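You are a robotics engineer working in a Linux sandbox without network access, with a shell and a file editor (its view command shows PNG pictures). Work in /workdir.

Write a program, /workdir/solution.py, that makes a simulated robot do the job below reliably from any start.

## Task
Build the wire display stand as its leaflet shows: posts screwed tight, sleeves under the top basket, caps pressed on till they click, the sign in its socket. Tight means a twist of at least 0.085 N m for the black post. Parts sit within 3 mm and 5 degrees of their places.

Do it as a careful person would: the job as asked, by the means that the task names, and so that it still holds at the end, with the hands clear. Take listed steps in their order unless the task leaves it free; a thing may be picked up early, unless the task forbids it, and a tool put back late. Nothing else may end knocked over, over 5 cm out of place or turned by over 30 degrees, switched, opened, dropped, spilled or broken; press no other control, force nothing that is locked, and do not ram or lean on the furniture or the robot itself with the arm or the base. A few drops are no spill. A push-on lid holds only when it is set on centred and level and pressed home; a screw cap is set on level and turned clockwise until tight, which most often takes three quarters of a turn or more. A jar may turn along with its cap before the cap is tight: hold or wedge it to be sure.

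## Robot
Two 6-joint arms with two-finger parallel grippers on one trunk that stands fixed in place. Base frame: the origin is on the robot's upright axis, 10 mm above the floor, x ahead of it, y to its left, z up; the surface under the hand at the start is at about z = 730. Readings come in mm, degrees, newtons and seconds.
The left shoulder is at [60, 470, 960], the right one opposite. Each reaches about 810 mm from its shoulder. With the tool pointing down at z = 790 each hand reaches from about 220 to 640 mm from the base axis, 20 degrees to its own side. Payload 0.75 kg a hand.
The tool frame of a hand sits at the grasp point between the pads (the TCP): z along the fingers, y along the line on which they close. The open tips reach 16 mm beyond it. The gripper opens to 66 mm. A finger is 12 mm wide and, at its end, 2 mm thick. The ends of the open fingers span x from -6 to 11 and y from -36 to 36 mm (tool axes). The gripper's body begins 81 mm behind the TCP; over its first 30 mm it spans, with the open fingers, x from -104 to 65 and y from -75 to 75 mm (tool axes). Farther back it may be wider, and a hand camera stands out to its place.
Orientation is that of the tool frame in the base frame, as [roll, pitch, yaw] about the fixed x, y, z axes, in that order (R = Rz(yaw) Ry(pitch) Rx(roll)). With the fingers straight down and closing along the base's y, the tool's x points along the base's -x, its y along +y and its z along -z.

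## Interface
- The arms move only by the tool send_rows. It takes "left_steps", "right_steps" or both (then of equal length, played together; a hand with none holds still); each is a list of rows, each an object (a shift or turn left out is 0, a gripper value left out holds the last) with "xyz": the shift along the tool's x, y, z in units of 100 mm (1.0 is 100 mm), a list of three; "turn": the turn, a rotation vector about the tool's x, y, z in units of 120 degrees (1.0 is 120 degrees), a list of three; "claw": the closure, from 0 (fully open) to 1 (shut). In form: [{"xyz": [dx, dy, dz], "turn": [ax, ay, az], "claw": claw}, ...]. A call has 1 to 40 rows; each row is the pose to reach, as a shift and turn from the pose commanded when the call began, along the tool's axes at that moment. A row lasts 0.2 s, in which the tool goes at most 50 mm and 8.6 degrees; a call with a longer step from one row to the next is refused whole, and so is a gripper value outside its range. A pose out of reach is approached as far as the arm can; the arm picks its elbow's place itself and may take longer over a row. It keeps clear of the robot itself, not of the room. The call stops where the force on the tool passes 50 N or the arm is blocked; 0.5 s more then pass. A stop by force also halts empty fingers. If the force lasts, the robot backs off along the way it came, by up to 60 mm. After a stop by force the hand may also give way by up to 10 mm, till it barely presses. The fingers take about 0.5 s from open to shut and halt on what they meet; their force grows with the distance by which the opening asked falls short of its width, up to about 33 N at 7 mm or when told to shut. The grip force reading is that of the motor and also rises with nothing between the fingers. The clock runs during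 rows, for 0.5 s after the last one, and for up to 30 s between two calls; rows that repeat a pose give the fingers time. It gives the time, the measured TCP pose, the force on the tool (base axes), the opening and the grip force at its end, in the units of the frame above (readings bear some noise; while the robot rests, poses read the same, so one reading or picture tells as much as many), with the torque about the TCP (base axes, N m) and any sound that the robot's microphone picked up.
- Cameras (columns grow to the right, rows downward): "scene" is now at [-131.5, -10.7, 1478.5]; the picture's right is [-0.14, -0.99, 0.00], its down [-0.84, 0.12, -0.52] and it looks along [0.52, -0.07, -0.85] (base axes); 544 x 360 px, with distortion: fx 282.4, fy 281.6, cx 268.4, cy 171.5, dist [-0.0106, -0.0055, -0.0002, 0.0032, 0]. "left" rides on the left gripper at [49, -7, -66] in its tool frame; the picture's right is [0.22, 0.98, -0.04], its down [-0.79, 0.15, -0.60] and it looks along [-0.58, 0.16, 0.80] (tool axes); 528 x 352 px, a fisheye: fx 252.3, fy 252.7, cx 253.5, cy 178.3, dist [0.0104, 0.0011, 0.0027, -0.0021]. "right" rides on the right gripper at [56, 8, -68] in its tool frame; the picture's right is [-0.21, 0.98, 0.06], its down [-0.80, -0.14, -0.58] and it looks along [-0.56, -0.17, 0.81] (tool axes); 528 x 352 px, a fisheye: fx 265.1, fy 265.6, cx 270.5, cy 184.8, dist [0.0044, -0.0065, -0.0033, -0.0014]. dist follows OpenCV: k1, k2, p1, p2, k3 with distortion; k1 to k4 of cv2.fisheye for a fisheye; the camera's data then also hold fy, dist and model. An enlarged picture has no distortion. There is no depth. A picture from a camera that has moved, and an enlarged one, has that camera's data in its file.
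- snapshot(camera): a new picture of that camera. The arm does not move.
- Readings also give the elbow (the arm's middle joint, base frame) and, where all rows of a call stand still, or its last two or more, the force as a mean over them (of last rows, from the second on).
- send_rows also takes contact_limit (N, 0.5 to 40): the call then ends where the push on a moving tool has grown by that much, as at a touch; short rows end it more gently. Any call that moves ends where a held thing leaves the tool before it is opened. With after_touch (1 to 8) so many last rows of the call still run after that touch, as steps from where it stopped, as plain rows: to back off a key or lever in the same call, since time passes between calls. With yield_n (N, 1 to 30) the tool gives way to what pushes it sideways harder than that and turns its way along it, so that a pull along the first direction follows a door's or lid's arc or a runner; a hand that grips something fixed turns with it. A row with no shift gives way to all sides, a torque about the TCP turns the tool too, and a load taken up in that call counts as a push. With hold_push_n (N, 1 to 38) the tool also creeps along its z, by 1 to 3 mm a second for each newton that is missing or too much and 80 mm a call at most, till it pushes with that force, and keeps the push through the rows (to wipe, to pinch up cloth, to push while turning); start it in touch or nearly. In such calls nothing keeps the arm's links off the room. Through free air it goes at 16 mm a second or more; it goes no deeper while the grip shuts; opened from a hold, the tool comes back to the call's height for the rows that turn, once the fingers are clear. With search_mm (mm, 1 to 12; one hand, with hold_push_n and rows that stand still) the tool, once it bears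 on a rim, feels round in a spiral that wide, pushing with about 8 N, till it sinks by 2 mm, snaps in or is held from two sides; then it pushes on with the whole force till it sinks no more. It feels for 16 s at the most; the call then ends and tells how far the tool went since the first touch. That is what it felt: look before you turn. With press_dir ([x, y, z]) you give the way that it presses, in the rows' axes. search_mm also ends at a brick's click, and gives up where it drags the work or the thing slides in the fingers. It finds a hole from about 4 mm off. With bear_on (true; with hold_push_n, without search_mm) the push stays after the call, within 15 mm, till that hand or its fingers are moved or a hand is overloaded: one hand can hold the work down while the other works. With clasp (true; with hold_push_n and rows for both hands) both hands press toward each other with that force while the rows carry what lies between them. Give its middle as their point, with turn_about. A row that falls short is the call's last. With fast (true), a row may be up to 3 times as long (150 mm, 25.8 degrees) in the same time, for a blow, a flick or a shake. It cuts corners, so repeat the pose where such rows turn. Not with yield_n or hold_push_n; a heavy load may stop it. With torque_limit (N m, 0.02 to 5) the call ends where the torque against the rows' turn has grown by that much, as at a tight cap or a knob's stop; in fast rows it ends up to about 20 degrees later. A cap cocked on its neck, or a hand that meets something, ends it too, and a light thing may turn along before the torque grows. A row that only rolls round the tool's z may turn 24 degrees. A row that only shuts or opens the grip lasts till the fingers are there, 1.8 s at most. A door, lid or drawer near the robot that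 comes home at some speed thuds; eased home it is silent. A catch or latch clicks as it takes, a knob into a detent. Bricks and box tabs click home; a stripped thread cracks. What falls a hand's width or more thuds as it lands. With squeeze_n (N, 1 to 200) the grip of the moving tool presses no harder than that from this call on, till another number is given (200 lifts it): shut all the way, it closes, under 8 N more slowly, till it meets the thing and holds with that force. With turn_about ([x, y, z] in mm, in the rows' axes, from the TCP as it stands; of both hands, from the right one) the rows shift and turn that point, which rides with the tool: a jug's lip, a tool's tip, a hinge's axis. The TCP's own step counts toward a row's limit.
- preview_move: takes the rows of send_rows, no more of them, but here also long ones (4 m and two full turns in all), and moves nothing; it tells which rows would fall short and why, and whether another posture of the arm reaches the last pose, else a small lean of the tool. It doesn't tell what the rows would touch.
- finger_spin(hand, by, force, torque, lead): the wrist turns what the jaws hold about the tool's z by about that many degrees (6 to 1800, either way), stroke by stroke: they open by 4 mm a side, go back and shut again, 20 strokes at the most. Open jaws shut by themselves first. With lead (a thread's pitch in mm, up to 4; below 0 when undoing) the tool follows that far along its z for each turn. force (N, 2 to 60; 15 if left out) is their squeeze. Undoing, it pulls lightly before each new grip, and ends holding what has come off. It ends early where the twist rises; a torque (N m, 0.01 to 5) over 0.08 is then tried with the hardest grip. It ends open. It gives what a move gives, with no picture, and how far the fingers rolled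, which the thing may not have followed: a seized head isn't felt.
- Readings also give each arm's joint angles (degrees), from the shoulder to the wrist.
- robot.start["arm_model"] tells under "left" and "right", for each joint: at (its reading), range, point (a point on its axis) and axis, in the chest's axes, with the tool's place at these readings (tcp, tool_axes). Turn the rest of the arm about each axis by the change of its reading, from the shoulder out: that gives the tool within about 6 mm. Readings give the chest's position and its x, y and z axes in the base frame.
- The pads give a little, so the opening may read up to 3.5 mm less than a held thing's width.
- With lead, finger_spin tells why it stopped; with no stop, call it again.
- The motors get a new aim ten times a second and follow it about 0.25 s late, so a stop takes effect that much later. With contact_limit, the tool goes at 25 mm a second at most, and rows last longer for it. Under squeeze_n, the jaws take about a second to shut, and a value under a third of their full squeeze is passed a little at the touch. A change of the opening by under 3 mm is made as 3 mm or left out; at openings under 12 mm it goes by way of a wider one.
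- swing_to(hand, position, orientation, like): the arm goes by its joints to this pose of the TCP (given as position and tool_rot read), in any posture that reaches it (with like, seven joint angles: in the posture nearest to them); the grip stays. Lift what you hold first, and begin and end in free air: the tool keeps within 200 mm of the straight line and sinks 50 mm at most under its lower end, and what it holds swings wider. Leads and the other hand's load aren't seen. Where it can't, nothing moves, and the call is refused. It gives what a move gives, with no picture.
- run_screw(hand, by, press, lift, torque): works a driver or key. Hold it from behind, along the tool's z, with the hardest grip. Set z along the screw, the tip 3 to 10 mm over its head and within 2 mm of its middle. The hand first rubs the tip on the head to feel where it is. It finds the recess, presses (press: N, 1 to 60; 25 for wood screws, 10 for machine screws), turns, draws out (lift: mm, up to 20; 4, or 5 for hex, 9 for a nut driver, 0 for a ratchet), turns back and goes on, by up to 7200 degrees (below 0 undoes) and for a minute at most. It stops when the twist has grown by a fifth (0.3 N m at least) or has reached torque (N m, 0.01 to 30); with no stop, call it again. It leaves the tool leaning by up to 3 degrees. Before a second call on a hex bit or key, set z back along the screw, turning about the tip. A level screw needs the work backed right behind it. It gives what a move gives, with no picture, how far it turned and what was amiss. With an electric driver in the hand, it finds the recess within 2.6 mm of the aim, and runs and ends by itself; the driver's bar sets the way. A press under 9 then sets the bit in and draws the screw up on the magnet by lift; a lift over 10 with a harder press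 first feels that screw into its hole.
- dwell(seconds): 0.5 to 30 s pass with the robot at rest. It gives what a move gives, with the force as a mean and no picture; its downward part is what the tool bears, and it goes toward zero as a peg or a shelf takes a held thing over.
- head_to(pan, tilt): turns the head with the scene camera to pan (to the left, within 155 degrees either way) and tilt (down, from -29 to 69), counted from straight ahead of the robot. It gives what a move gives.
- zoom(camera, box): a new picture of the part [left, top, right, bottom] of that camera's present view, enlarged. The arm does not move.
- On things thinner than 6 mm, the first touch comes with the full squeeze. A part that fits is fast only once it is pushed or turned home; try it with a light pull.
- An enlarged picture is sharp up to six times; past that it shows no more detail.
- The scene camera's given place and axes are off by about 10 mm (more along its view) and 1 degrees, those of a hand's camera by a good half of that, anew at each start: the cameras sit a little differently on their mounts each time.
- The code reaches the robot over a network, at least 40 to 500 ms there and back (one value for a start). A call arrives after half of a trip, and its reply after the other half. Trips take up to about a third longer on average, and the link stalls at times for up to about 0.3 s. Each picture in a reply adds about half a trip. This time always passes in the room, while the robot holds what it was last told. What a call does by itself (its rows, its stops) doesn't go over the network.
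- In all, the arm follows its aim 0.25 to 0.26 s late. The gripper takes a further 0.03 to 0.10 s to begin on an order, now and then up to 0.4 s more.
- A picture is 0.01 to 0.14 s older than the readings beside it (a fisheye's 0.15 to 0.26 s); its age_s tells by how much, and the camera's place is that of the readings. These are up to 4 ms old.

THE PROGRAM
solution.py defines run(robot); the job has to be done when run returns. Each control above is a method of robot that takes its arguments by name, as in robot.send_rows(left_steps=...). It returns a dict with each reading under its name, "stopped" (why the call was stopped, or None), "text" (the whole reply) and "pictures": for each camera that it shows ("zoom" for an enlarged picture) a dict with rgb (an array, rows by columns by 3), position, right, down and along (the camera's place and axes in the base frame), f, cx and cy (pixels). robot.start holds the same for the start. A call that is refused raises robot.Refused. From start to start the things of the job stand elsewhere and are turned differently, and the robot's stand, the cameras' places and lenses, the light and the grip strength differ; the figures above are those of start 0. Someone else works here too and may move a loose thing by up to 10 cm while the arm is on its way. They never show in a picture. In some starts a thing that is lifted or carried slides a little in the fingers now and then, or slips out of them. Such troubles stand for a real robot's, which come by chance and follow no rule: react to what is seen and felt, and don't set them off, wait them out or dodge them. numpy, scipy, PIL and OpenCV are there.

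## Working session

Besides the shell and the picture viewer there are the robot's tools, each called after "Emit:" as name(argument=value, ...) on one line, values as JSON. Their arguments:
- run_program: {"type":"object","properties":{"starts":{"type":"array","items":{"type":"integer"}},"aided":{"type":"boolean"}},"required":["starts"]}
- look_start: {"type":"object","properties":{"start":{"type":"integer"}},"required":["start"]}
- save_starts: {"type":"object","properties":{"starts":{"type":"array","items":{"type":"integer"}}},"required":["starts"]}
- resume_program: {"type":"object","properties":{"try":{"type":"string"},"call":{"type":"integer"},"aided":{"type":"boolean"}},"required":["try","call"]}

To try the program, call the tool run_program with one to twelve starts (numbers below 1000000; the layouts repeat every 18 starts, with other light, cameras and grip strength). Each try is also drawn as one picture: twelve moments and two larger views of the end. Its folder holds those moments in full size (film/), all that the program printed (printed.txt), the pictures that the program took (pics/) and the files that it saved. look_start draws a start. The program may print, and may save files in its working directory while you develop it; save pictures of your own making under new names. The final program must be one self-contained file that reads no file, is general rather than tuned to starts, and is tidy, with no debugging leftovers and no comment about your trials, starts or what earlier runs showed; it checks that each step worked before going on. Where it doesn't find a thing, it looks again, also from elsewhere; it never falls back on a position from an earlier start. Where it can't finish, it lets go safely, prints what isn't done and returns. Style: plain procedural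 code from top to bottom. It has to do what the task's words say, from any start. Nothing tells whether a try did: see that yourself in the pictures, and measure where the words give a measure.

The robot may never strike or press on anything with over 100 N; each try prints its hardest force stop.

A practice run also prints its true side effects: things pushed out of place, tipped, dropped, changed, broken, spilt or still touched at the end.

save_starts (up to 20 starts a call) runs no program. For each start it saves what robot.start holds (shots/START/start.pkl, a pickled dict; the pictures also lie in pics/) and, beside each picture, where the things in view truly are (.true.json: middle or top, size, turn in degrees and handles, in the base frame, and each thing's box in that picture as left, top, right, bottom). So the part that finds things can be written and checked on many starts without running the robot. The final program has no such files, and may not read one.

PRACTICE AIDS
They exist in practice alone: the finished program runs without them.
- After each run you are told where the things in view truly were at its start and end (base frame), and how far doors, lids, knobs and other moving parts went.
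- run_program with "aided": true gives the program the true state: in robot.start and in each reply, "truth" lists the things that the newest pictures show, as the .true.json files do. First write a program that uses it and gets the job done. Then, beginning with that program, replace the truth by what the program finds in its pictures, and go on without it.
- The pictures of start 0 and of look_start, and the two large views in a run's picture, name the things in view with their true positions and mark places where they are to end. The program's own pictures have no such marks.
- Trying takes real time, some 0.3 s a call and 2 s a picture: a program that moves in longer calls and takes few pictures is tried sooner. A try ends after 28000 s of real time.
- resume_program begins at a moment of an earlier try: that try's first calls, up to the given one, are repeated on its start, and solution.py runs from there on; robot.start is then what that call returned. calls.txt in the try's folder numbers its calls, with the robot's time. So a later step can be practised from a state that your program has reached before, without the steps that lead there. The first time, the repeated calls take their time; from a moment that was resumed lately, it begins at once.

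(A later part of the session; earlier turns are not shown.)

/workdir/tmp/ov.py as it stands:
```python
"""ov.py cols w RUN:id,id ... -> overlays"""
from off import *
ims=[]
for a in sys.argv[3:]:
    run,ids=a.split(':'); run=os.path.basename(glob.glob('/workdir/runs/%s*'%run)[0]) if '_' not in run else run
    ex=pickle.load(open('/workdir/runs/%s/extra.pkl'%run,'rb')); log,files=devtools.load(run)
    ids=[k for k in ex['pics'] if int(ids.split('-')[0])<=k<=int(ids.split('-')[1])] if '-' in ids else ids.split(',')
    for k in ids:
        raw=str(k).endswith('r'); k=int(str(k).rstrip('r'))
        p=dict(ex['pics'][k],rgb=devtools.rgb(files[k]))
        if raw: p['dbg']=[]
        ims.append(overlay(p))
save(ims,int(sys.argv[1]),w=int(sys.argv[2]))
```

Emit:
run_program(starts=[193,179,184,185,186,189,191,192,195,197,198,199], aided=true)

```text
start 193: the program ran to its end; ended at 2468 s after 1630 calls; force stops 0; side effects: none; picture: runs/057_start193/film.png
truly, at the start (base frame, mm): stand base middle [614.0, 131.0, 767.0], turned -88.0 degrees; top basket middle [449.0, 120.0, 746.0], turned -89.0 degrees; price sign middle [547.0, -102.0, 775.0], turned -94.0 degrees; tapered sleeve middle [658.0, -117.0, 747.0], turned 61.0 degrees; tapered sleeve middle [375.0, -113.0, 751.0], turned -173.0 degrees; tapered sleeve middle [319.0, -113.0, 747.0], turned 162.0 degrees; tapered sleeve middle [331.0, -196.0, 747.0], turned 105.0 degrees; black post middle [439.0, 400.0, 811.0], turned -174.0 degrees; post cap middle [502.0, -200.0, 742.0], turned 46.0 degrees; black post middle [484.0, 371.0, 811.0], turned 84.0 degrees; post cap middle [381.0, -170.0, 742.0], turned 165.0 degrees; black post middle [528.0, 342.0, 811.0], turned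 -141.0 degrees; post cap middle [440.0, -58.0, 746.0], turned 138.0 degrees; black post middle [573.0, 313.0, 811.0], turned 51.0 degrees; post cap middle [444.0, -124.0, 746.0], turned 173.0 degrees; cork parts board middle [468.0, -97.0, 743.0], turned -94.0 degrees
truly, at the end (base frame, mm): stand base middle [405.0, 191.0, 767.0], turned -88.0 degrees; top basket middle [405.0, 190.0, 900.0], turned -88.0 degrees; price sign middle [471.0, 191.0, 931.0], turned -88.0 degrees; tapered sleeve middle [459.0, 298.0, 898.0], turned 70.0 degrees; black post middle [466.0, 86.0, 863.0], turned -65.0 degrees; post cap middle [466.0, 86.0, 934.0], turned 153.0 degrees; black post middle [459.0, 298.0, 863.0], turned -161.0 degrees; post cap middle [459.0, 298.0, 934.0], turned 77.0 degrees; black post middle [343.0, 295.0, 863.0], turned -40.0 degrees; post cap middle [343.0, 295.0, 934.0], turned 129.0 degrees; black post middle [350.0, 83.0, 863.0], turned 145.0 degrees; post cap middle [350.0, 83.0, 934.0], turned 178.0 degrees; desk lamp middle [508.0, -428.0, 1122.0], turned -136.0 degrees; post holder middle [506.0, 356.0, 750.0], turned -123.0 degrees; ink pad lid middle [434.0, -651.0, 908.0], turned to -0.0 degrees (shut 0.0, open 175.0); red tray middle [448.0, 552.0, 741.0], turned -90.0 degrees
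truly, parts that move: desk lamp switch slides from 0 (shut) to 2 (open) mm: -0 at the start, -0 to -0 on the way, -0 at the end; ink pad lid turns from 0 (shut) to 175 (open) degrees: -0 at the start, -0 to -0 on the way, -0 at the end
Setback: the base and the basket are not to be seen.
DONE []
real 2413 s, cpu 248 s

start 179: the program ran to its end; ended at 1945 s after 1442 calls; force stops 0; side effects: none; picture: runs/057_start179/film.png
truly, at the start (base frame, mm): stand base middle [577.0, 53.0, 778.0], turned -85.0 degrees; top basket middle [389.0, 58.0, 757.0], turned 88.0 degrees; price sign middle [544.0, -185.0, 786.0], turned -95.0 degrees; tapered sleeve middle [496.0, -171.0, 762.0], turned -156.0 degrees; tapered sleeve middle [564.0, -273.0, 758.0], turned -171.0 degrees; tapered sleeve middle [452.0, -212.0, 762.0], turned -113.0 degrees; tapered sleeve middle [403.0, -284.0, 758.0], turned 66.0 degrees; black post middle [387.0, 260.0, 822.0], turned -99.0 degrees; post cap middle [368.0, -255.0, 753.0], turned -62.0 degrees; black post middle [440.0, 260.0, 822.0], turned 34.0 degrees; post cap middle [327.0, -207.0, 753.0], turned -125.0 degrees; black post middle [493.0, 260.0, 822.0], turned 153.0 degrees; post cap middle [331.0, -279.0, 753.0], turned -173.0 degrees; black post middle [546.0, 259.0, 822.0], turned -134.0 degrees; post cap middle [630.0, -141.0, 753.0], turned -172.0 degrees; post holder middle [467.0, 260.0, 761.0], turned -90.0 degrees
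truly, at the end (base frame, mm): stand base middle [398.0, 29.0, 778.0], turned -100.0 degrees; top basket middle [399.0, 29.0, 911.0], turned -100.0 degrees; price sign middle [463.0, 17.0, 942.0], turned -101.0 degrees; tapered sleeve middle [436.0, -86.0, 909.0], turned -110.0 degrees; black post middle [322.0, -66.0, 875.0], turned -10.0 degrees; post cap middle [361.0, 144.0, 945.0], turned 88.0 degrees; black post middle [475.0, 123.0, 875.0], turned 133.0 degrees; post cap middle [436.0, -87.0, 945.0], turned -120.0 degrees; black post middle [361.0, 144.0, 875.0], turned -98.0 degrees; post cap middle [475.0, 123.0, 945.0], turned -53.0 degrees; black post middle [436.0, -87.0, 875.0], turned -44.0 degrees; post cap middle [322.0, -66.0, 945.0], turned -175.0 degrees; desk lamp middle [497.0, -496.0, 1134.0], turned -58.0 degrees; post holder middle [466.0, 260.0, 761.0], turned -90.0 degrees; red tray middle [394.0, 471.0, 751.0], turned -111.0 degrees; desk lamp switch middle [583.0, -497.0, 928.0], slid to -0.0 (shut 0.0, open 2.0)
truly, parts that move: desk lamp switch slides from 0 (shut) to 2 (open) mm: -0 at the start, -0 to -0 on the way, -0 at the end
DONE []
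real 2157 s, cpu 197 s

start 184: the program ran to its end; ended at 2286 s after 1690 calls; force stops 0; side effects: none; picture: runs/057_start184/film.png
truly, at the start (base frame, mm): stand base middle [592.0, 39.0, 763.0], turned -95.0 degrees; top basket middle [394.0, 22.0, 743.0], turned -87.0 degrees; price sign middle [527.0, -217.0, 771.0], turned -92.0 degrees; tapered sleeve middle [389.0, -295.0, 744.0], turned -63.0 degrees; tapered sleeve middle [663.0, -217.0, 744.0], turned -164.0 degrees; tapered sleeve middle [324.0, -246.0, 744.0], turned -85.0 degrees; tapered sleeve middle [466.0, -303.0, 744.0], turned 105.0 degrees; black post middle [438.0, 242.0, 807.0], turned -179.0 degrees; post cap middle [320.0, -297.0, 739.0], turned 75.0 degrees; black post middle [481.0, 273.0, 807.0], turned -145.0 degrees; post cap middle [315.0, -170.0, 739.0], turned -172.0 degrees; black post middle [523.0, 304.0, 807.0], turned -42.0 degrees; post cap middle [623.0, -137.0, 739.0], turned 118.0 degrees; black post middle [566.0, 335.0, 807.0], turned -60.0 degrees; post cap middle [643.0, -278.0, 739.0], turned -109.0 degrees; cork parts board middle [450.0, -213.0, 740.0], turned -92.0 degrees
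truly, at the end (base frame, mm): stand base middle [390.0, 27.0, 763.0], turned -90.0 degrees; top basket middle [389.0, 27.0, 894.0], turned -90.0 degrees; price sign middle [599.0, -2.0, 733.0], turned -141.0 degrees; tapered sleeve middle [447.0, 131.0, 893.0], turned 117.0 degrees; tapered sleeve middle [333.0, 132.0, 893.0], turned -126.0 degrees; tapered sleeve middle [446.0, -79.0, 893.0], turned -103.0 degrees; tapered sleeve middle [331.0, -78.0, 893.0], turned 78.0 degrees; black post middle [332.0, -78.0, 858.0], turned -45.0 degrees; post cap middle [448.0, 131.0, 928.0], turned -120.0 degrees; black post middle [446.0, -79.0, 858.0], turned 32.0 degrees; post cap middle [446.0, -79.0, 928.0], turned -156.0 degrees; black post middle [448.0, 131.0, 858.0], turned 96.0 degrees; post cap middle [333.0, 132.0, 928.0], turned 178.0 degrees; black post middle [333.0, 132.0, 858.0], turned 88.0 degrees; post cap middle [332.0, -78.0, 928.0], turned -28.0 degrees; red tray middle [370.0, 419.0, 737.0], turned -93.0 degrees
Setback: the sleeve is not where it was.
Setback: the sign or the stand is not to be seen where it should be.
Setback: no hand can bring the sign to the stand.
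Setback: no hand can bring the sign to the stand.
Setback: no hand can bring the sign to the stand.
Setback: no hand can bring the sign to the stand.
Setback: no hand can bring the sign to the stand.
undone: fit the sign []
real 2442 s, cpu 224 s

start 185: the program ran to its end; ended at 1835 s after 1389 calls; force stops 0; side effects: none; picture: runs/057_start185/film.png
truly, at the start (base frame, mm): stand base middle [605.0, -51.0, 775.0], turned -80.0 degrees; top basket middle [426.0, -1.0, 754.0], turned -77.0 degrees; price sign middle [542.0, -268.0, 783.0], turned -100.0 degrees; tapered sleeve middle [462.0, -346.0, 755.0], turned 83.0 degrees; tapered sleeve middle [684.0, -296.0, 755.0], turned 65.0 degrees; tapered sleeve middle [488.0, -147.0, 755.0], turned -148.0 degrees; tapered sleeve middle [325.0, -326.0, 755.0], turned 180.0 degrees; black post middle [514.0, 192.0, 818.0], turned -165.0 degrees; post cap middle [568.0, -334.0, 750.0], turned -104.0 degrees; black post middle [567.0, 190.0, 818.0], turned -83.0 degrees; post cap middle [396.0, -345.0, 750.0], turned 24.0 degrees; black post middle [620.0, 188.0, 818.0], turned -84.0 degrees; post cap middle [425.0, -157.0, 750.0], turned -3.0 degrees; black post middle [673.0, 185.0, 818.0], turned 165.0 degrees; post cap middle [617.0, -278.0, 750.0], turned 30.0 degrees; price block middle [410.0, 586.0, 763.0], turned -45.0 degrees
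truly, at the end (base frame, mm): stand base middle [401.0, 7.0, 775.0], turned -96.0 degrees; top basket middle [401.0, 7.0, 907.0], turned -96.0 degrees; price sign middle [465.0, 1.0, 937.0], turned 84.0 degrees; tapered sleeve middle [355.0, 118.0, 905.0], turned 130.0 degrees; tapered sleeve middle [447.0, -105.0, 905.0], turned 165.0 degrees; black post middle [355.0, 118.0, 870.0], turned 156.0 degrees; post cap middle [332.0, -92.0, 940.0], turned -173.0 degrees; black post middle [470.0, 105.0, 870.0], turned 47.0 degrees; post cap middle [355.0, 118.0, 940.0], turned -178.0 degrees; black post middle [332.0, -92.0, 870.0], turned -158.0 degrees; post cap middle [470.0, 105.0, 940.0], turned -94.0 degrees; black post middle [446.0, -105.0, 870.0], turned 112.0 degrees; post cap middle [446.0, -105.0, 940.0], turned 25.0 degrees; red tray middle [438.0, 415.0, 748.0], turned -96.0 degrees; cork parts board middle [465.0, -254.0, 751.0], turned -100.0 degrees; desk lamp middle [521.0, -507.0, 1130.0], turned -128.0 degrees
truly, parts that move: desk lamp switch slides from 0 (shut) to 2 (open) mm: -0 at the start, -0 to -0 on the way, -0 at the end
Setback: the sleeve is not where it was.
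DONE []
real 1952 s, cpu 163 s

start 186: the program ran to its end; ended at 2280 s after 1513 calls; force stops 0; side effects: none; picture: runs/057_start186/film.png
truly, at the start (base frame, mm): stand base middle [602.0, 71.0, 762.0], turned -87.0 degrees; top basket middle [431.0, 77.0, 742.0], turned 100.0 degrees; price sign middle [576.0, -156.0, 770.0], turned -103.0 degrees; tapered sleeve middle [354.0, -165.0, 743.0], turned -109.0 degrees; tapered sleeve middle [412.0, -214.0, 743.0], turned 171.0 degrees; tapered sleeve middle [685.0, -139.0, 743.0], turned 128.0 degrees; tapered sleeve middle [420.0, -268.0, 743.0], turned -163.0 degrees; black post middle [414.0, 351.0, 805.0], turned 29.0 degrees; post cap middle [360.0, -111.0, 738.0], turned 45.0 degrees; black post middle [454.0, 318.0, 805.0], turned -62.0 degrees; post cap middle [366.0, -270.0, 738.0], turned 82.0 degrees; black post middle [494.0, 285.0, 805.0], turned 71.0 degrees; post cap middle [536.0, -234.0, 738.0], turned -126.0 degrees; black post middle [534.0, 252.0, 805.0], turned -17.0 degrees; post cap middle [340.0, 38.0, 738.0], turned 117.0 degrees; cork parts board middle [500.0, -139.0, 739.0], turned -103.0 degrees
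truly, at the end (base frame, mm): stand base middle [413.0, 75.0, 762.0], turned -112.0 degrees; top basket middle [412.0, 75.0, 892.0], turned -111.0 degrees; price sign middle [576.0, -156.0, 770.0], turned -103.0 degrees; black post middle [322.0, -1.0, 856.0], turned 171.0 degrees; black post middle [504.0, 151.0, 856.0], turned 95.0 degrees; post cap middle [427.0, -43.0, 926.0], turned -40.0 degrees; black post middle [427.0, -43.0, 856.0], turned -142.0 degrees; post cap middle [322.0, -1.0, 926.0], turned -129.0 degrees; black post middle [398.0, 193.0, 856.0], turned 149.0 degrees; post cap middle [567.0, 433.0, 738.0], turned 80.0 degrees; post holder middle [474.0, 301.0, 746.0], turned -129.0 degrees; folded orange t-shirt middle [580.0, 525.0, 760.0]; red tray middle [355.0, 492.0, 736.0], turned -114.0 degrees; folded orange t-shirt middle [586.0, 531.0, 740.0]; price block middle [323.0, 636.0, 751.0], turned -84.0 degrees; desk lamp middle [595.0, -478.0, 1118.0], turned -110.0 degrees
truly, parts that move: desk lamp switch slides from 0 (shut) to 2 (open) mm: -0 at the start, -0 to -0 on the way, -0 at the end
Setback: the cap is not where it was.
Setback: the left arm was stopped on its way: stopped (left hand): the held thing left the tool; the commanded pose is now the measured one.
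Setback: no hand can move the cap as it has to.
Setback: no hand can move the cap as it has to.
Setback: no hand can move the cap as it has to.
Setback: no hand can move the cap as it has to.
Setback: no hand can move the cap as it has to.
Setback: no hand can move the cap as it has to.
RuntimeError: too many troubles
real 2171 s, cpu 257 s

start 189: the program ran to its end; ended at 2124 s after 1405 calls; force stops 0; side effects: none; picture: runs/057_start189/film.png
truly, at the start (base frame, mm): stand base middle [607.0, 82.0, 779.0], turned -79.0 degrees; top basket middle [425.0, 115.0, 759.0], turned -95.0 degrees; price sign middle [528.0, -160.0, 787.0], turned -102.0 degrees; tapered sleeve middle [675.0, -158.0, 760.0], turned 15.0 degrees; tapered sleeve middle [465.0, -107.0, 763.0], turned -62.0 degrees; tapered sleeve middle [495.0, -244.0, 760.0], turned 163.0 degrees; tapered sleeve middle [473.0, -163.0, 763.0], turned -86.0 degrees; black post middle [467.0, 373.0, 822.0], turned -17.0 degrees; post cap middle [407.0, -34.0, 755.0], turned 89.0 degrees; black post middle [515.0, 352.0, 822.0], turned 132.0 degrees; post cap middle [314.0, -240.0, 755.0], turned 38.0 degrees; black post middle [563.0, 331.0, 822.0], turned -126.0 degrees; post cap middle [357.0, -231.0, 755.0], turned 128.0 degrees; black post middle [610.0, 310.0, 822.0], turned -36.0 degrees; post cap middle [318.0, -142.0, 755.0], turned -19.0 degrees; cork parts board middle [453.0, -144.0, 756.0], turned -102.0 degrees
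truly, at the end (base frame, mm): stand base middle [387.0, 60.0, 779.0], turned -99.0 degrees; top basket middle [386.0, 59.0, 909.0], turned -99.0 degrees; price sign middle [449.0, 48.0, 940.0], turned -98.0 degrees; tapered sleeve middle [426.0, -52.0, 907.0], turned -53.0 degrees; black post middle [426.0, -52.0, 873.0], turned 45.0 degrees; post cap middle [347.0, 172.0, 943.0], turned 89.0 degrees; black post middle [347.0, 172.0, 873.0], turned -162.0 degrees; post cap middle [426.0, -52.0, 943.0], turned -71.0 degrees; black post middle [314.0, -34.0, 873.0], turned -64.0 degrees; post cap middle [314.0, -34.0, 943.0], turned 128.0 degrees; black post middle [459.0, 154.0, 873.0], turned 40.0 degrees; post cap middle [459.0, 154.0, 943.0], turned -5.0 degrees; desk lamp middle [557.0, -425.0, 1135.0], turned -96.0 degrees; post holder middle [539.0, 342.0, 763.0], turned -114.0 degrees; red tray middle [370.0, 559.0, 753.0], turned -101.0 degrees; cork parts board middle [453.0, -145.0, 756.0], turned -102.0 degrees
DONE []
real 2105 s, cpu 159 s

start 191: the program ran to its end; ended at 2289 s after 1455 calls; force stops 0; side effects: none; picture: runs/057_start191/film.png
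truly, at the start (base frame, mm): stand base middle [605.0, 48.0, 769.0], turned -69.0 degrees; top basket middle [437.0, -24.0, 749.0], turned -80.0 degrees; price sign middle [564.0, -195.0, 777.0], turned -82.0 degrees; tapered sleeve middle [358.0, -174.0, 750.0], turned 127.0 degrees; black post middle [487.0, 225.0, 811.0], turned -49.0 degrees; black post middle [532.0, 250.0, 811.0], turned 119.0 degrees; black post middle [576.0, 274.0, 811.0], turned -15.0 degrees; black post middle [621.0, 299.0, 811.0], turned 42.0 degrees; hold tag middle [414.0, -875.0, 898.0], turned -83.0 degrees; price block middle [351.0, 533.0, 757.0], turned -115.0 degrees; ink pad lid middle [584.0, -771.0, 912.0], turned to -0.0 degrees (shut 0.0, open 175.0); ink pad middle [584.0, -771.0, 904.0], turned 58.0 degrees; folded orange t-shirt middle [519.0, 513.0, 767.0]; folded orange t-shirt middle [521.0, 521.0, 748.0]; red tray middle [364.0, 431.0, 744.0], turned -98.0 degrees; rubber stamp middle [579.0, -973.0, 937.0], turned -60.0 degrees
truly, at the end (base frame, mm): stand base middle [411.0, 33.0, 769.0], turned -100.0 degrees; top basket middle [410.0, 33.0, 896.0], turned -100.0 degrees; price sign middle [471.0, 22.0, 926.0], turned -100.0 degrees; tapered sleeve middle [484.0, 123.0, 894.0], turned 117.0 degrees; tapered sleeve middle [375.0, 143.0, 894.0], turned -64.0 degrees; tapered sleeve middle [447.0, -77.0, 894.0], turned -9.0 degrees; black post middle [447.0, -77.0, 861.0], turned 152.0 degrees; black post middle [338.0, -57.0, 861.0], turned -42.0 degrees; post cap middle [447.0, -77.0, 929.0], turned -37.0 degrees; black post middle [374.0, 143.0, 861.0], turned -139.0 degrees; black post middle [484.0, 123.0, 861.0], turned -105.0 degrees; post cap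 middle [484.0, 123.0, 929.0], turned -129.0 degrees; red tray middle [364.0, 431.0, 744.0], turned -98.0 degrees; price block middle [351.0, 533.0, 757.0], turned -115.0 degrees; cork parts board middle [490.0, -205.0, 746.0], turned -82.0 degrees; post holder middle [553.0, 262.0, 753.0], turned -61.0 degrees
truly, parts that move: ink pad lid turns from 0 (shut) to 175 (open) degrees: -0 at the start, -0 to -0 on the way, -0 at the end
Setback: the base is stuck.
DONE []
real 2303 s, cpu 207 s

start 192: the program ran to its end; ended at 2106 s after 1504 calls; force stops 0; side effects: none; picture: runs/057_start192/film.png
truly, at the start (base frame, mm): stand base middle [595.0, 123.0, 762.0], turned -111.0 degrees; top basket middle [408.0, 116.0, 742.0], turned -96.0 degrees; price sign middle [523.0, -126.0, 770.0], turned -104.0 degrees; tapered sleeve middle [310.0, 175.0, 743.0], turned -68.0 degrees; tapered sleeve middle [631.0, -108.0, 743.0], turned -79.0 degrees; tapered sleeve middle [334.0, -190.0, 743.0], turned 31.0 degrees; tapered sleeve middle [594.0, -81.0, 743.0], turned 68.0 degrees; black post middle [457.0, 288.0, 805.0], turned 30.0 degrees; post cap middle [473.0, -135.0, 742.0], turned -139.0 degrees; black post middle [507.0, 302.0, 805.0], turned 58.0 degrees; post cap middle [322.0, -24.0, 739.0], turned 15.0 degrees; black post middle [556.0, 316.0, 805.0], turned -82.0 degrees; post cap middle [392.0, -194.0, 739.0], turned 113.0 degrees; black post middle [605.0, 330.0, 805.0], turned 124.0 degrees; post cap middle [426.0, -55.0, 742.0], turned -15.0 degrees; cork parts board middle [449.0, -108.0, 739.0], turned -104.0 degrees
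truly, at the end (base frame, mm): stand base middle [392.0, 96.0, 762.0], turned -111.0 degrees; top basket middle [392.0, 96.0, 890.0], turned -111.0 degrees; price sign middle [450.0, 74.0, 920.0], turned -110.0 degrees; tapered sleeve middle [408.0, -20.0, 888.0], turned -74.0 degrees; black post middle [408.0, -19.0, 855.0], turned 33.0 degrees; post cap middle [408.0, -19.0, 923.0], turned -76.0 degrees; black post middle [481.0, 172.0, 855.0], turned 63.0 degrees; post cap middle [481.0, 172.0, 923.0], turned 73.0 degrees; black post middle [304.0, 20.0, 855.0], turned -111.0 degrees; black post middle [377.0, 212.0, 855.0], turned 139.0 degrees; post cap middle [377.0, 212.0, 923.0], turned -62.0 degrees; desk lamp middle [466.0, -412.0, 1119.0], turned -138.0 degrees; desk lamp switch middle [479.0, -497.0, 913.0], slid to -0.0 (shut 0.0, open 2.0); post holder middle [531.0, 309.0, 746.0], turned -74.0 degrees; red tray middle [375.0, 565.0, 737.0], turned -78.0 degrees; cork parts board middle [452.0, -109.0, 739.0], turned -104.0 degrees
truly, parts that move: desk lamp switch slides from 0 (shut) to 2 (open) mm: -0 at the start, -0 to -0 on the way, -0 at the end
DONE []
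real 2144 s, cpu 186 s

start 195: the program ran to its end; ended at 2512 s after 1603 calls; force stops 0; side effects: none; picture: runs/057_start195/film.png
truly, at the start (base frame, mm): stand base middle [601.0, 73.0, 782.0], turned -87.0 degrees; top basket middle [414.0, 76.0, 760.0], turned -96.0 degrees; price sign middle [552.0, -131.0, 790.0], turned -91.0 degrees; tapered sleeve middle [348.0, -222.0, 761.0], turned 110.0 degrees; tapered sleeve middle [460.0, -228.0, 761.0], turned -82.0 degrees; tapered sleeve middle [477.0, -80.0, 765.0], turned 117.0 degrees; tapered sleeve middle [594.0, -230.0, 761.0], turned 25.0 degrees; black post middle [438.0, 334.0, 827.0], turned -82.0 degrees; post cap middle [338.0, -128.0, 757.0], turned -159.0 degrees; black post middle [485.0, 307.0, 827.0], turned 164.0 degrees; post cap middle [392.0, -172.0, 760.0], turned 57.0 degrees; black post middle [533.0, 279.0, 827.0], turned 63.0 degrees; post cap middle [391.0, -248.0, 757.0], turned -150.0 degrees; black post middle [580.0, 252.0, 827.0], turned 105.0 degrees; cork parts board middle [472.0, -130.0, 757.0], turned -91.0 degrees; post holder middle [509.0, 293.0, 764.0], turned -120.0 degrees
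truly, at the end (base frame, mm): stand base middle [413.0, 76.0, 782.0], turned -118.0 degrees; top basket middle [413.0, 77.0, 918.0], turned -118.0 degrees; price sign middle [472.0, 45.0, 949.0], turned -118.0 degrees; tapered sleeve middle [413.0, -48.0, 916.0], turned 58.0 degrees; black post middle [413.0, -48.0, 880.0], turned 118.0 degrees; post cap middle [517.0, 143.0, 953.0], turned -174.0 degrees; black post middle [517.0, 143.0, 880.0], turned 78.0 degrees; post cap middle [413.0, -48.0, 953.0], turned 69.0 degrees; black post middle [309.0, 9.0, 880.0], turned -38.0 degrees; black post middle [413.0, 200.0, 880.0], turned 22.0 degrees; desk lamp middle [544.0, -386.0, 1136.0], turned -131.0 degrees; desk lamp switch middle [567.0, -468.0, 930.0], slid to -0.0 (shut 0.0, open 2.0); red tray middle [333.0, 498.0, 755.0], turned -59.0 degrees; post holder middle [509.0, 293.0, 764.0], turned -120.0 degrees; cork parts board middle [474.0, -130.0, 757.0], turned -91.0 degrees; price block middle [310.0, 675.0, 761.0], turned -65.0 degrees
truly, parts that move: desk lamp switch slides from 0 (shut) to 2 (open) mm: -0 at the start, -0 to -0 on the way, -0 at the end
Setback: the sleeve is not where it was.
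DONE []
real 2403 s, cpu 230 s

start 197: the program ran to its end; ended at 1888 s after 1463 calls; force stops 0; side effects: none; picture: runs/057_start197/film.png
truly, at the start (base frame, mm): stand base middle [577.0, 52.0, 778.0], turned -85.0 degrees; top basket middle [389.0, 58.0, 757.0], turned 88.0 degrees; price sign middle [544.0, -185.0, 786.0], turned -95.0 degrees; tapered sleeve middle [496.0, -172.0, 762.0], turned -156.0 degrees; tapered sleeve middle [564.0, -273.0, 758.0], turned -171.0 degrees; tapered sleeve middle [452.0, -213.0, 762.0], turned -113.0 degrees; tapered sleeve middle [403.0, -284.0, 758.0], turned 66.0 degrees; black post middle [387.0, 260.0, 822.0], turned -100.0 degrees; post cap middle [368.0, -255.0, 753.0], turned -62.0 degrees; black post middle [440.0, 260.0, 822.0], turned 34.0 degrees; post cap middle [327.0, -207.0, 753.0], turned -125.0 degrees; black post middle [493.0, 260.0, 822.0], turned 153.0 degrees; post cap middle [331.0, -279.0, 753.0], turned -173.0 degrees; black post middle [547.0, 259.0, 822.0], turned -134.0 degrees; desk lamp middle [497.0, -496.0, 1134.0], turned -58.0 degrees; cork parts board middle [466.0, -178.0, 754.0], turned -95.0 degrees
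truly, at the end (base frame, mm): stand base middle [390.0, 24.0, 778.0], turned -98.0 degrees; top basket middle [391.0, 24.0, 911.0], turned -98.0 degrees; price sign middle [456.0, 14.0, 942.0], turned -99.0 degrees; tapered sleeve middle [433.0, -89.0, 909.0], turned -102.0 degrees; black post middle [319.0, -73.0, 875.0], turned -61.0 degrees; post cap middle [347.0, 138.0, 945.0], turned 85.0 degrees; black post middle [347.0, 138.0, 875.0], turned 146.0 degrees; post cap middle [319.0, -73.0, 945.0], turned -109.0 degrees; black post middle [462.0, 122.0, 875.0], turned -110.0 degrees; post cap middle [462.0, 122.0, 945.0], turned -55.0 degrees; black post middle [434.0, -89.0, 875.0], turned -50.0 degrees; post cap middle [434.0, -89.0, 945.0], turned 179.0 degrees; desk lamp middle [497.0, -496.0, 1134.0], turned -58.0 degrees; post holder middle [467.0, 260.0, 761.0], turned -90.0 degrees; red tray middle [394.0, 471.0, 751.0], turned -111.0 degrees; cork parts board middle [466.0, -178.0, 754.0], turned -95.0 degrees
DONE []
real 2058 s, cpu 168 s

start 198: the program ran to its end; ended at 2237 s after 1641 calls; force stops 0; side effects: none; picture: runs/057_start198/film.png
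truly, at the start (base frame, mm): stand base middle [617.0, 105.0, 762.0], turned -95.0 degrees; top basket middle [435.0, 87.0, 742.0], turned -96.0 degrees; price sign middle [579.0, -163.0, 771.0], turned -92.0 degrees; tapered sleeve middle [393.0, -238.0, 743.0], turned 59.0 degrees; tapered sleeve middle [489.0, -248.0, 743.0], turned 120.0 degrees; tapered sleeve middle [657.0, -83.0, 743.0], turned -72.0 degrees; tapered sleeve middle [653.0, -168.0, 743.0], turned -88.0 degrees; black post middle [475.0, 332.0, 806.0], turned 163.0 degrees; post cap middle [369.0, -109.0, 738.0], turned 70.0 degrees; black post middle [525.0, 315.0, 806.0], turned -45.0 degrees; post cap middle [382.0, -177.0, 738.0], turned 98.0 degrees; black post middle [575.0, 298.0, 806.0], turned -35.0 degrees; post cap middle [317.0, 27.0, 738.0], turned 90.0 degrees; black post middle [625.0, 280.0, 806.0], turned -4.0 degrees; post cap middle [490.0, -79.0, 738.0], turned 46.0 degrees; cork parts board middle [500.0, -160.0, 739.0], turned -92.0 degrees
truly, at the end (base frame, mm): stand base middle [422.0, 43.0, 762.0], turned -110.0 degrees; top basket middle [422.0, 42.0, 895.0], turned -110.0 degrees; price sign middle [483.0, 21.0, 925.0], turned -110.0 degrees; tapered sleeve middle [332.0, -38.0, 893.0], turned 124.0 degrees; tapered sleeve middle [512.0, 122.0, 893.0], turned -11.0 degrees; tapered sleeve middle [441.0, -77.0, 893.0], turned 29.0 degrees; black post middle [332.0, -37.0, 858.0], turned -164.0 degrees; black post middle [512.0, 123.0, 858.0], turned 19.0 degrees; post cap middle [441.0, -76.0, 929.0], turned -133.0 degrees; black post middle [404.0, 162.0, 858.0], turned 24.0 degrees; post cap middle [512.0, 123.0, 929.0], turned 110.0 degrees; black post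 middle [441.0, -76.0, 858.0], turned 14.0 degrees; post cap middle [332.0, -37.0, 929.0], turned 11.0 degrees; desk lamp middle [553.0, -450.0, 1118.0], turned -54.0 degrees; red tray middle [394.0, 521.0, 737.0], turned -120.0 degrees; post holder middle [549.0, 307.0, 746.0], turned -109.0 degrees
truly, parts that move: desk lamp switch slides from 0 (shut) to 2 (open) mm: -0 at the start, -0 to -0 on the way, -0 at the end
Setback: the cap has not come onto its seat.
DONE []
real 2249 s, cpu 178 s

start 199: the program ran to its end; ended at 2288 s after 1508 calls; force stops 0; side effects: none; picture: runs/057_start199/film.png
truly, at the start (base frame, mm): stand base middle [626.0, 73.0, 767.0], turned -102.0 degrees; top basket middle [462.0, 99.0, 746.0], turned -101.0 degrees; price sign middle [552.0, -181.0, 776.0], turned -109.0 degrees; tapered sleeve middle [440.0, -232.0, 747.0], turned 57.0 degrees; tapered sleeve middle [702.0, -142.0, 747.0], turned -108.0 degrees; tapered sleeve middle [621.0, -171.0, 747.0], turned -23.0 degrees; tapered sleeve middle [358.0, -43.0, 747.0], turned -133.0 degrees; black post middle [454.0, 291.0, 811.0], turned -5.0 degrees; post cap middle [512.0, -205.0, 746.0], turned -127.0 degrees; black post middle [505.0, 308.0, 811.0], turned 137.0 degrees; post cap middle [517.0, -164.0, 746.0], turned -52.0 degrees; black post middle [555.0, 325.0, 811.0], turned -111.0 degrees; post cap middle [347.0, -238.0, 743.0], turned 103.0 degrees; black post middle [606.0, 342.0, 811.0], turned 62.0 degrees; post cap middle [361.0, -202.0, 743.0], turned 51.0 degrees; cork parts board middle [477.0, -154.0, 744.0], turned -109.0 degrees
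truly, at the end (base frame, mm): stand base middle [424.0, 50.0, 767.0], turned -107.0 degrees; top basket middle [424.0, 50.0, 901.0], turned -107.0 degrees; price sign middle [488.0, 31.0, 932.0], turned -107.0 degrees; tapered sleeve middle [400.0, 169.0, 899.0], turned -72.0 degrees; tapered sleeve middle [448.0, -69.0, 899.0], turned -60.0 degrees; black post middle [511.0, 135.0, 864.0], turned -45.0 degrees; post cap middle [336.0, -35.0, 935.0], turned -52.0 degrees; black post middle [400.0, 169.0, 864.0], turned 107.0 degrees; post cap middle [448.0, -69.0, 935.0], turned 26.0 degrees; black post middle [336.0, -35.0, 864.0], turned 160.0 degrees; post cap middle [511.0, 135.0, 935.0], turned 126.0 degrees; black post middle [448.0, -69.0, 864.0], turned 9.0 degrees; post cap middle [400.0, 169.0, 935.0], turned -54.0 degrees; post holder middle [530.0, 316.0, 750.0], turned -71.0 degrees; red tray middle [422.0, 506.0, 740.0], turned -77.0 degrees; desk lamp middle [590.0, -442.0, 1123.0], turned -106.0 degrees
Setback: the left hand was stopped.
Setback: no hand can bring the sign to the stand.
DONE []
real 2244 s, cpu 173 s
```

```bash
cd /workdir && sed -n '/MARK cap2/,$p' runs/057_start184/notes.txt | cut -c1-150 | grep -v ' found ' | head -90
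```

```text
1283 MARK cap2
1290   fit 1290 sign 0.88 383 [-0.11  0.14  0.11] [-0.02 -0.28 -0.19]
1294   fit 1294 sign 0.85 379 [ 0.13 -0.14 -0.1 ] [0.6  0.47 0.31]
1294 fetch sign 0 right 2.81 32.23
1299   fit 1299 sign 0.99 140 [-0.38  0.72  0.07] [-0.04 -1.79  0.25]
1302   fit 1302 sign 0.96 126 [-0.15 -0.72 -0.11] [ 0.29 -0.45  0.4 ]
1303 close in sign [-0.16  0.52  1.04]
1304 grip right sign 2.60 [-0.98  0.   -0.6 ]
1306 MARK has-sign0
1308   fit 1308 sign 0.80 65 [-0.19 -0.48 -0.81] [-2.98 -2.59 -2.63]
1315   fit 1314 sign 0.71 67 [ 0.02 -0.09 -0.02] [ 0.22 -0.04  0.04]
1315   fit 1314 basket 0.79 198 [-0.09 -0.15  0.23] [ 0.55 -1.27  0.14]
1315   fit 1315 sign 0.54 56 [0.25 0.16 0.07] [0.46 1.08 4.33]
1315   fit 1315 basket 0.87 811 [-0.02 -0.05 -0.07] [0.54 0.2  0.27]
1319   fit 1318 sign 0.81 70 [ 0.01 -0.27 -0.01] [ 0.34 -0.01  0.08]
1319   fit 1318 basket 0.82 332 [ 0.03 -0.12 -0.02] [-0.08 -0.61  0.22]
1319   fit 1319 sign 0.69 112 [ 0.47 -0.05  0.42] [3.07 4.13 2.08]
1319   fit 1319 basket 0.87 830 [ 0.11 -0.1  -0.19] [0.58 1.56 1.16]
1323   fit 1322 sign 0.78 64 [-0.02  0.11 -0.  ] [-0.13 -0.08  0.01]
1323   fit 1322 basket 0.79 394 [ 0.07 -0.06 -0.02] [0.33 0.61 0.3 ]
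1323   fit 1323 sign 0.60 136 [ 0.31 -0.34  0.24] [1.68 3.08 0.96]
1323   fit 1323 basket 0.87 833 [ 0.15 -0.13 -0.12] [0.94 2.37 1.32]
1330 probe sign 0 [-0.01 -0.34  3.3 ] [-0.78  1.08  2.27] [1.2 0.8 6.9]
1334   fit 1333 sign 0.85 70 [-0.01  0.45 -0.01] [-0.44 -0.04  0.03]
1334   fit 1333 basket 0.74 351 [ 0.05 -0.05  0.03] [-0.    0.05  0.36]
1334   fit 1334 sign 0.71 138 [0.28 0.1  0.61] [ 2.38  4.61 -0.12]
1334   fit 1334 basket 0.86 829 [ 0.12 -0.14 -0.08] [0.77 1.86 1.27]
1338   fit 1337 sign 0.76 60 [-0.01  0.04 -0.  ] [-0.06 -0.07  0.01]
1338   fit 1337 basket 0.75 377 [ 0.09 -0.05  0.05] [ 0.46  0.13 -0.13]
1338   fit 1338 sign 0.46 102 [ 0.23 -0.19  0.37] [1.25 2.53 0.63]
1338   fit 1338 basket 0.87 834 [ 0.1  -0.14 -0.03] [1.02 1.97 1.15]
1343 probe sign 1 [-0.32 -0.05  2.29] [-0.82  0.58  2.22] [ -9.8 -10.1   4.3]
1347   fit 1346 sign 0.79 62 [-0.02  0.16 -0.  ] [-0.17 -0.06  0.01]
1347   fit 1346 basket 0.74 365 [ 0.09 -0.04  0.05] [-0.09  0.26  0.17]
1347   fit 1347 sign 0.45 86 [ 0.18 -0.37  0.29] [1.37 2.1  0.76]
1347   fit 1347 basket 0.87 832 [ 0.08 -0.12 -0.  ] [0.6  1.89 1.25]
1351   fit 1350 sign 0.78 60 [-0.02  0.12 -0.  ] [-0.12 -0.03  0.01]
1351   fit 1350 basket 0.77 380 [ 0.05 -0.06  0.05] [ 0.22 -0.26 -0.2 ]
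1351   fit 1351 sign 0.49 108 [ 0.17 -0.16  0.36] [0.63 1.94 1.4 ]
1351   fit 1351 basket 0.86 826 [ 0.05 -0.12  0.  ] [0.75 1.69 1.06]
1359 probe sign 2 [ 0.19 -0.9   3.76] [-2.64  1.    2.69] [ -9.1 -10.5   4.3]
1363   fit 1362 sign 0.87 70 [ 0.12  0.8  -0.05] [ 0.   -0.09 -2.36]
1363   fit 1362 basket 0.74 342 [ 0.08 -0.02  0.05] [-0.07  0.14  0.32]
1363   fit 1363 sign 0.54 104 [-0.06 -0.23  0.39] [1.59 2.19 0.52]
1363   fit 1363 basket 0.87 837 [ 0.06 -0.1   0.  ] [0.49 1.93 1.3 ]
1367   fit 1366 sign 0.82 69 [ 0.05  0.2  -0.03] [ 0.03 -0.05 -0.44]
1367   fit 1366 basket 0.77 376 [ 0.07 -0.02  0.08] [0.02 0.   0.21]
1367   fit 1367 sign 0.53 110 [ 0.07 -0.58  0.36] [0.61 2.36 2.43]
1367   fit 1367 basket 0.86 832 [ 0.04 -0.22  0.06] [1.13 2.11 1.67]
1374 probe sign 3 [0.33 0.26 2.51] [-1.09  1.37  1.6 ] [-6.7 -7.2  6. ]
1378   fit 1377 sign 0.84 69 [ 0.04  0.21 -0.02] [ 0.01 -0.05 -0.43]
1378   fit 1377 basket 0.76 359 [ 0.07 -0.01  0.05] [0.22 0.5  0.5 ]
1378   fit 1378 sign 0.54 106 [ 0.   -0.75  0.33] [0.99 2.01 2.34]
1378   fit 1378 basket 0.87 846 [ 0.03 -0.26  0.07] [1.31 2.25 1.79]
1382   fit 1381 sign 0.80 65 [0.02 0.13 0.  ] [ 0.03 -0.05 -0.32]
1382   fit 1381 basket 0.73 341 [ 0.04 -0.03  0.06] [0.32 0.09 0.42]
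1382   fit 1382 sign 0.50 103 [ 0.06 -0.6   0.28] [0.96 2.15 2.59]
1382   fit 1382 basket 0.87 831 [ 0.01 -0.32  0.08] [1.54 2.   1.83]
1391 probe sign 4 [ 1.09 -2.4   4.13] [-2.32  1.29  1.54] [-5.7 -6.4  4.5]
1395   fit 1394 sign 0.83 69 [-0.01  0.24 -0.01] [-0.2  -0.02 -0.08]
1395   fit 1394 basket 0.73 332 [ 0.08 -0.01  0.05] [0.38 0.52 0.15]
1395   fit 1395 sign 0.47 89 [ 0.14 -0.6   0.16] [1.3  2.35 2.5 ]
1395   fit 1395 basket 0.87 837 [ 0.05 -0.38  0.09] [1.66 2.38 2.09]
1399   fit 1398 sign 0.77 62 [-0.    0.12 -0.01] [-0.11 -0.04 -0.04]
1399   fit 1398 basket 0.75 356 [ 0.05 -0.06  0.08] [ 0.34 -0.02  0.26]
1399   fit 1399 sign 0.56 118 [ 0.09 -0.59  0.22] [1.   2.25 2.91]
1399   fit 1399 basket 0.87 838 [ 0.04 -0.38  0.09] [1.52 2.03 2.16]
1408 probe sign 5 [0.97 0.28 2.19] [-1.05  0.54  2.07] [-6.3 -7.9  5.5]
1412   fit 1411 sign 0.80 65 [ 0.03  0.04 -0.  ] [ 0.06 -0.04 -0.23]
1412   fit 1411 basket 0.72 339 [ 0.09 -0.04  0.06] [0.17 0.39 0.21]
1412   fit 1412 sign 0.50 98 [ 0.08 -0.66  0.18] [1.34 2.12 2.34]
1412   fit 1412 basket 0.87 838 [ 0.05 -0.38  0.08] [1.36 2.21 2.17]
1416   fit 1415 sign 0.78 64 [ 0.02  0.12 -0.  ] [-0.02 -0.03 -0.22]
1416   fit 1415 basket 0.73 353 [ 0.04 -0.06  0.05] [ 0.32 -0.31  0.13]
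1416   fit 1416 sign 0.52 114 [ 0.04 -0.53  0.26] [0.89 2.2  2.82]
1416   fit 1416 basket 0.87 838 [ 0.02 -0.4   0.08] [1.43 1.9  2.2 ]
1423 probe sign 6 [-0.37  1.7   2.26] [-1.29  2.38  2.1 ] [-10.7 -10.6   5.2]
1427   fit 1426 sign 0.81 66 [-0.01  0.24 -0.  ] [-0.18 -0.04 -0.15]
1427   fit 1426 basket 0.72 335 [ 0.09 -0.03  0.03] [0.01 0.48 0.31]
1427   fit 1427 sign 0.50 96 [ 0.09 -0.6   0.14] [1.28 2.14 2.09]
1427   fit 1427 basket 0.87 831 [ 0.04 -0.39  0.08] [1.21 2.27 2.29]
1431   fit 1430 sign 0.79 63 [0.01 0.15 0.01] [-0.03 -0.06 -0.28]
1431   fit 1430 basket 0.71 320 [ 0.02 -0.07  0.07] [ 0.05 -0.27  0.06]
1431   fit 1431 sign 0.51 113 [ 0.02 -0.49  0.26] [0.69 2.03 2.93]
1431   fit 1431 basket 0.87 826 [ 0.04 -0.33  0.07] [1.2  1.97 1.99]
1435 probe sign 7 [-0.2  -1.56  3.42] [-1.93  0.68  2.36] [-8.2 -8.1  4.3]
1439   fit 1438 sign 0.79 63 [-0.01  0.05 -0.  ] [-0.05 -0.02  0.  ]
1439   fit 1438 basket 0.71 312 [ 0.08 -0.02  0.05] [0.06 0.39 0.31]
1439   fit 1439 sign 0.49 92 [ 0.05 -0.6   0.21] [1.15 2.03 1.76]
1439   fit 1439 basket 0.87 844 [ 0.06 -0.34  0.07] [1.27 2.3  2.01]
```

```bash
cd /workdir && grep -v '  fit' runs/057_start186/notes.txt | sed -n '/MARK basket0/,$p' | grep -v ' found \| press ' | cut -c1-190 | head -50; echo; grep -v '  fit' runs/057_start199/notes.txt | grep -B5 -A7 TROUBLE | cut -c1-190
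```

```text
1302 MARK basket0
1302 fetch cap 0 right 2.78 12.00
1312 close in cap [-0.25  0.17  0.78]
1313 grip right cap 19.20 [ 0.11  0.   -0.77]
1314 MARK has-cap0
1337 probe cap 0 [0.26 0.21 5.27] [-0.68  0.81 -0.7 ] [-4.6 -4.8  5.4]
1347 probe cap 1 [0.37 0.15 3.72] [ 0.1  -0.1  -4.21] [-4.6 -3.3  1.3]
1350 seen [ 0.19  0.03 -4.49] [-0.31  0.32  0.21]
1355 placed cap [0.28 1.01 0.05]
1355 MARK on-cap0
1367 heard: snap
1372 pressed [0.23 0.26 0.12]
1372 MARK cap0
1372 fetch cap 3 right 0.88 0.00
1382 close in cap [-0.38  0.54 -0.1 ]
1383 grip right cap 19.50 [-0.33  0.    0.1 ]
1384 MARK has-cap3
1405 probe cap 0 [0.07 0.31 3.38] [-0.67  0.25 -0.96] [-4.9 -9.2  3.6]
1415 probe cap 1 [-0.18 -0.06  3.98] [ 0.88  0.06 -4.47] [-4.5 -8.2 -1.8]
1418 seen [ 0.69 -0.07 -4.66] [-1.08  0.56  0.06]
1423 placed cap [0.06 0.93 0.11]
1423 MARK on-cap3
1435 heard: snap
1440 pressed [0.24 0.52 0.13]
1440 MARK cap3
1440 fetch cap 1 left inf 119.34
1440 TROUBLE fit_part > fetch > relay <run_path>.Trouble: no hand can move the cap as it has to
1447 shelf base 0.73 [ 0.75 -0.47  0.57  0.14  0.16  0.17]
1456 identify cap [0.75 0.89 0.31 0.32 0.39 0.34 0.36 0.3  0.32 0.28 0.19 0.33 0.42 0.36] [572.48 426.57 747.78] 175.81
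1456 fetch cap 1 left inf 118.31
1456 TROUBLE fit_part > fetch > relay <run_path>.Trouble: no hand can move the cap as it has to
1462 shelf base 0.72 [-0.85 -0.2   0.46  0.1   0.08  0.01]
1471 identify cap [0.71 0.83 0.35 0.32 0.39 0.34 0.39 0.29 0.31 0.35 0.3  0.37 0.38 0.34] [572.86 426.47 747.76] 176.46
1471 fetch cap 1 left inf 118.71
1471 TROUBLE fit_part > fetch > relay <run_path>.Trouble: no hand can move the cap as it has to
1477 shelf base 0.71 [-0.06 -0.04  0.43  0.1  -0.02  0.03]
1485 identify cap [0.75 0.87 0.4  0.41 0.33 0.37 0.3  0.3  0.35 0.34 0.41 0.38 0.35 0.36] [573.41 425.74 748.41] 175.80
1485 fetch cap 1 left inf 118.94
1485 TROUBLE fit_part > fetch > relay <run_path>.Trouble: no hand can move the cap as it has to
1491 shelf base 0.70 [0.15 0.04 1.24 0.1  0.   0.12]
1499 identify cap [0.69 0.82 0.31 0.46 0.38 0.3  0.29 0.37 0.31 0.34 0.5  0.26 0.37 0.46] [573.06 426.1  748.07] 176.26
1499 fetch cap 1 left inf 117.85
1499 TROUBLE fit_part > fetch > relay <run_path>.Trouble: no hand can move the cap as it has to
1505 shelf base 0.73 [-0.99  0.57  0.48  0.26 -0.01  0.11]
1513 identify cap [0.79 0.88 0.29 0.25 0.39 0.36 0.39 0.29 0.29 0.29 0.23 0.26 0.38 0.35] [572.14 426.18 748.17] 175.71
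1513 fetch cap 1 left inf 118.77
1513 TROUBLE fit_part > fetch > relay <run_path>.Trouble: no hand can move the cap as it has to
carry_out:2960 > succeeds:2951 > trace:2989 RuntimeError: too many troubles

158 MARK check
158 MARK place
170 close in basket [ 0.99 -0.62  1.04]
171 grip left basket 3.50 [-0.85 -0.   -1.25]
172 stop stopped in row 8 (left hand): the held thing left the tool; the commanded pose is now the measured one
172 TROUBLE park_basket > relay > take > rise > slide_to <run_path>.Trouble: the left hand was stopped
180 shelf base 0.95 [ 0.41  0.14 -0.53 -0.04 -0.01 -0.01]
185 shelf basket 0.89 [ -1.66   2.17 -44.51   0.37   0.69   0.24]
195 close in basket [0.01 0.34 0.46]
196 grip left basket 3.50 [ 0.15  0.   -0.44]
213 MARK park
213 MARK uncover
213 move sleeve [361.34 -40.63 736.09]
--
1381 fetch sign 0 left inf 56.15
1392 close in sign [-0.28 -0.67 -0.03]
1393 grip right sign 2.60 [ 0.73  0.   -0.02]
1405 fetch sign 0 left inf 56.11
1413 fetch sign 0 left inf 56.22
1422 TROUBLE fit_part > fetch <run_path>.Trouble: no hand can bring the sign to the stand
1429 shelf base 0.54 [-0.74 -0.24 -1.38 -0.75 -0.44  0.34]
1441 identify sign [0.65 0.7  0.79 0.79 0.82 0.64 0.66 0.1  0.42 0.39 0.12 0.2  0.64 0.61 0.11 0.14 0.37 0.39 0.02] [ 560.14 -163.8   736.72] 4.86
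1449 fetch sign 0 right 17.44 32.32
1459 close in sign [-0.68  0.09 -0.53]
1460 grip right sign 2.60 [0.42 0.   0.42]
1462 MARK has-sign0
1489 probe sign 0 [-0.46 -0.55  3.19] [ 0.65 -0.81 -6.51] [-9.8 -9.1 -1.5]
```

```bash
cd /workdir && sed -n '/^1439 /,$p' runs/057_start184/notes.txt | grep -v '  fit\| found ' | cut -c1-170 | head -20; sed -n '/^1439 /,/TROUBLE/p' runs/057_start184/notes.txt | tail -14 | cut -c1-150; cd tmp; python ov.py 4 400 057_start184:1302,1308,1314,1315,1322,1323,1322r,1323r
```

```text
1445 probe sign 8 [0.7  0.71 2.56] [-0.7   2.05  2.69] [-10.5 -10.3   4. ]
1455 probe sign 9 [-0.59  0.89  2.46] [-1.78  2.17  2.06] [-1.7 -2.6  6.1]
1466 probe sign 10 [ 0.43 -2.03  2.6 ] [-0.82 -0.15  2.56] [-4.2 -5.   6.3]
1483 probe sign 11 [-0.08  2.87  5.  ] [ 1.17  2.68 -7.49] [-9.  -8.9 -1.9]
1486 seen [ 0.67  3.61 -8.02] [-0.75 -0.02  0.3 ]
1487 down [ 0.36  3.66 -0.92] [13.6 12.4  0.8]
1489 witness [ 0.52  3.93 -1.01]
1490 heard: thud
1494 TROUBLE fit_part > insert > see <run_path>.Trouble: the sign or the stand is not to be seen where it should be
1506 shelf base 0.81 [-0.08 -0.4  -0.05 -0.13  0.04  0.01]
1515 identify sign [0.02] [442.57  34.55 882.45] 2.21
1579 identify sign [0.51 0.67 0.71 0.81 0.82] [572.11  28.3  729.88] 89.83
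1587 fetch sign 0 left inf 144.42
1587 fetch sign 0 left inf 144.42
1587 fetch sign 0 left inf 144.42
1587 TROUBLE fit_part > fetch <run_path>.Trouble: no hand can bring the sign to the stand
1594 shelf base 0.69 [ 0.37  0.15  0.12  0.11 -0.22  0.13]
1602 identify sign [0.55 0.79 0.75 0.86 0.72] [571.6   28.29 731.36] 90.31
1611 fetch sign 0 left inf 144.22
1611 fetch sign 0 left inf 144.22
1487 down [ 0.36  3.66 -0.92] [13.6 12.4  0.8]
1489   fit 1489 sign 0.45 111 [-0.02  0.06 -0.03] [0.57 1.49 1.27]
1489   fit 1489 basket 0.88 802 [ 0.05 -0.06  0.02] [0.42 1.33 0.92]
1489 witness [ 0.52  3.93 -1.01]
1490 heard: thud
1494   fit 1493 sign 0.21 29 [ 6.52 -1.63 -4.93] [-0.38 -2.96  1.59]
1494   fit 1493 basket 0.79 244 [-0.04 -0.12  0.12] [ 0.05 -0.88 -0.39]
1494   fit 1494 sign 0.00 48 [-2.11  0.92  0.77] [-4.06 -0.73 -3.81]
1494   fit 1494 basket 0.89 800 [-0.02 -0.05 -0.04] [-0.02  0.16  0.04]
1494   fit 1493 sign 0.17 23 [ 6.46 -1.37 -4.68] [-0.35 -3.15  1.65]
1494   fit 1493 basket 0.79 243 [-0.03 -0.08  0.03] [-0.09 -0.1  -0.15]
1494   fit 1494 sign 0.00 38 [2.11 1.78 1.71] [ 1.95 -2.67 -0.28]
1494   fit 1494 basket 0.89 799 [ 0.02 -0.   -0.11] [-0.17  0.93  0.26]
1494 TROUBLE fit_part > insert > see <run_path>.Trouble: the sign or the stand is not to be seen where it should be
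```

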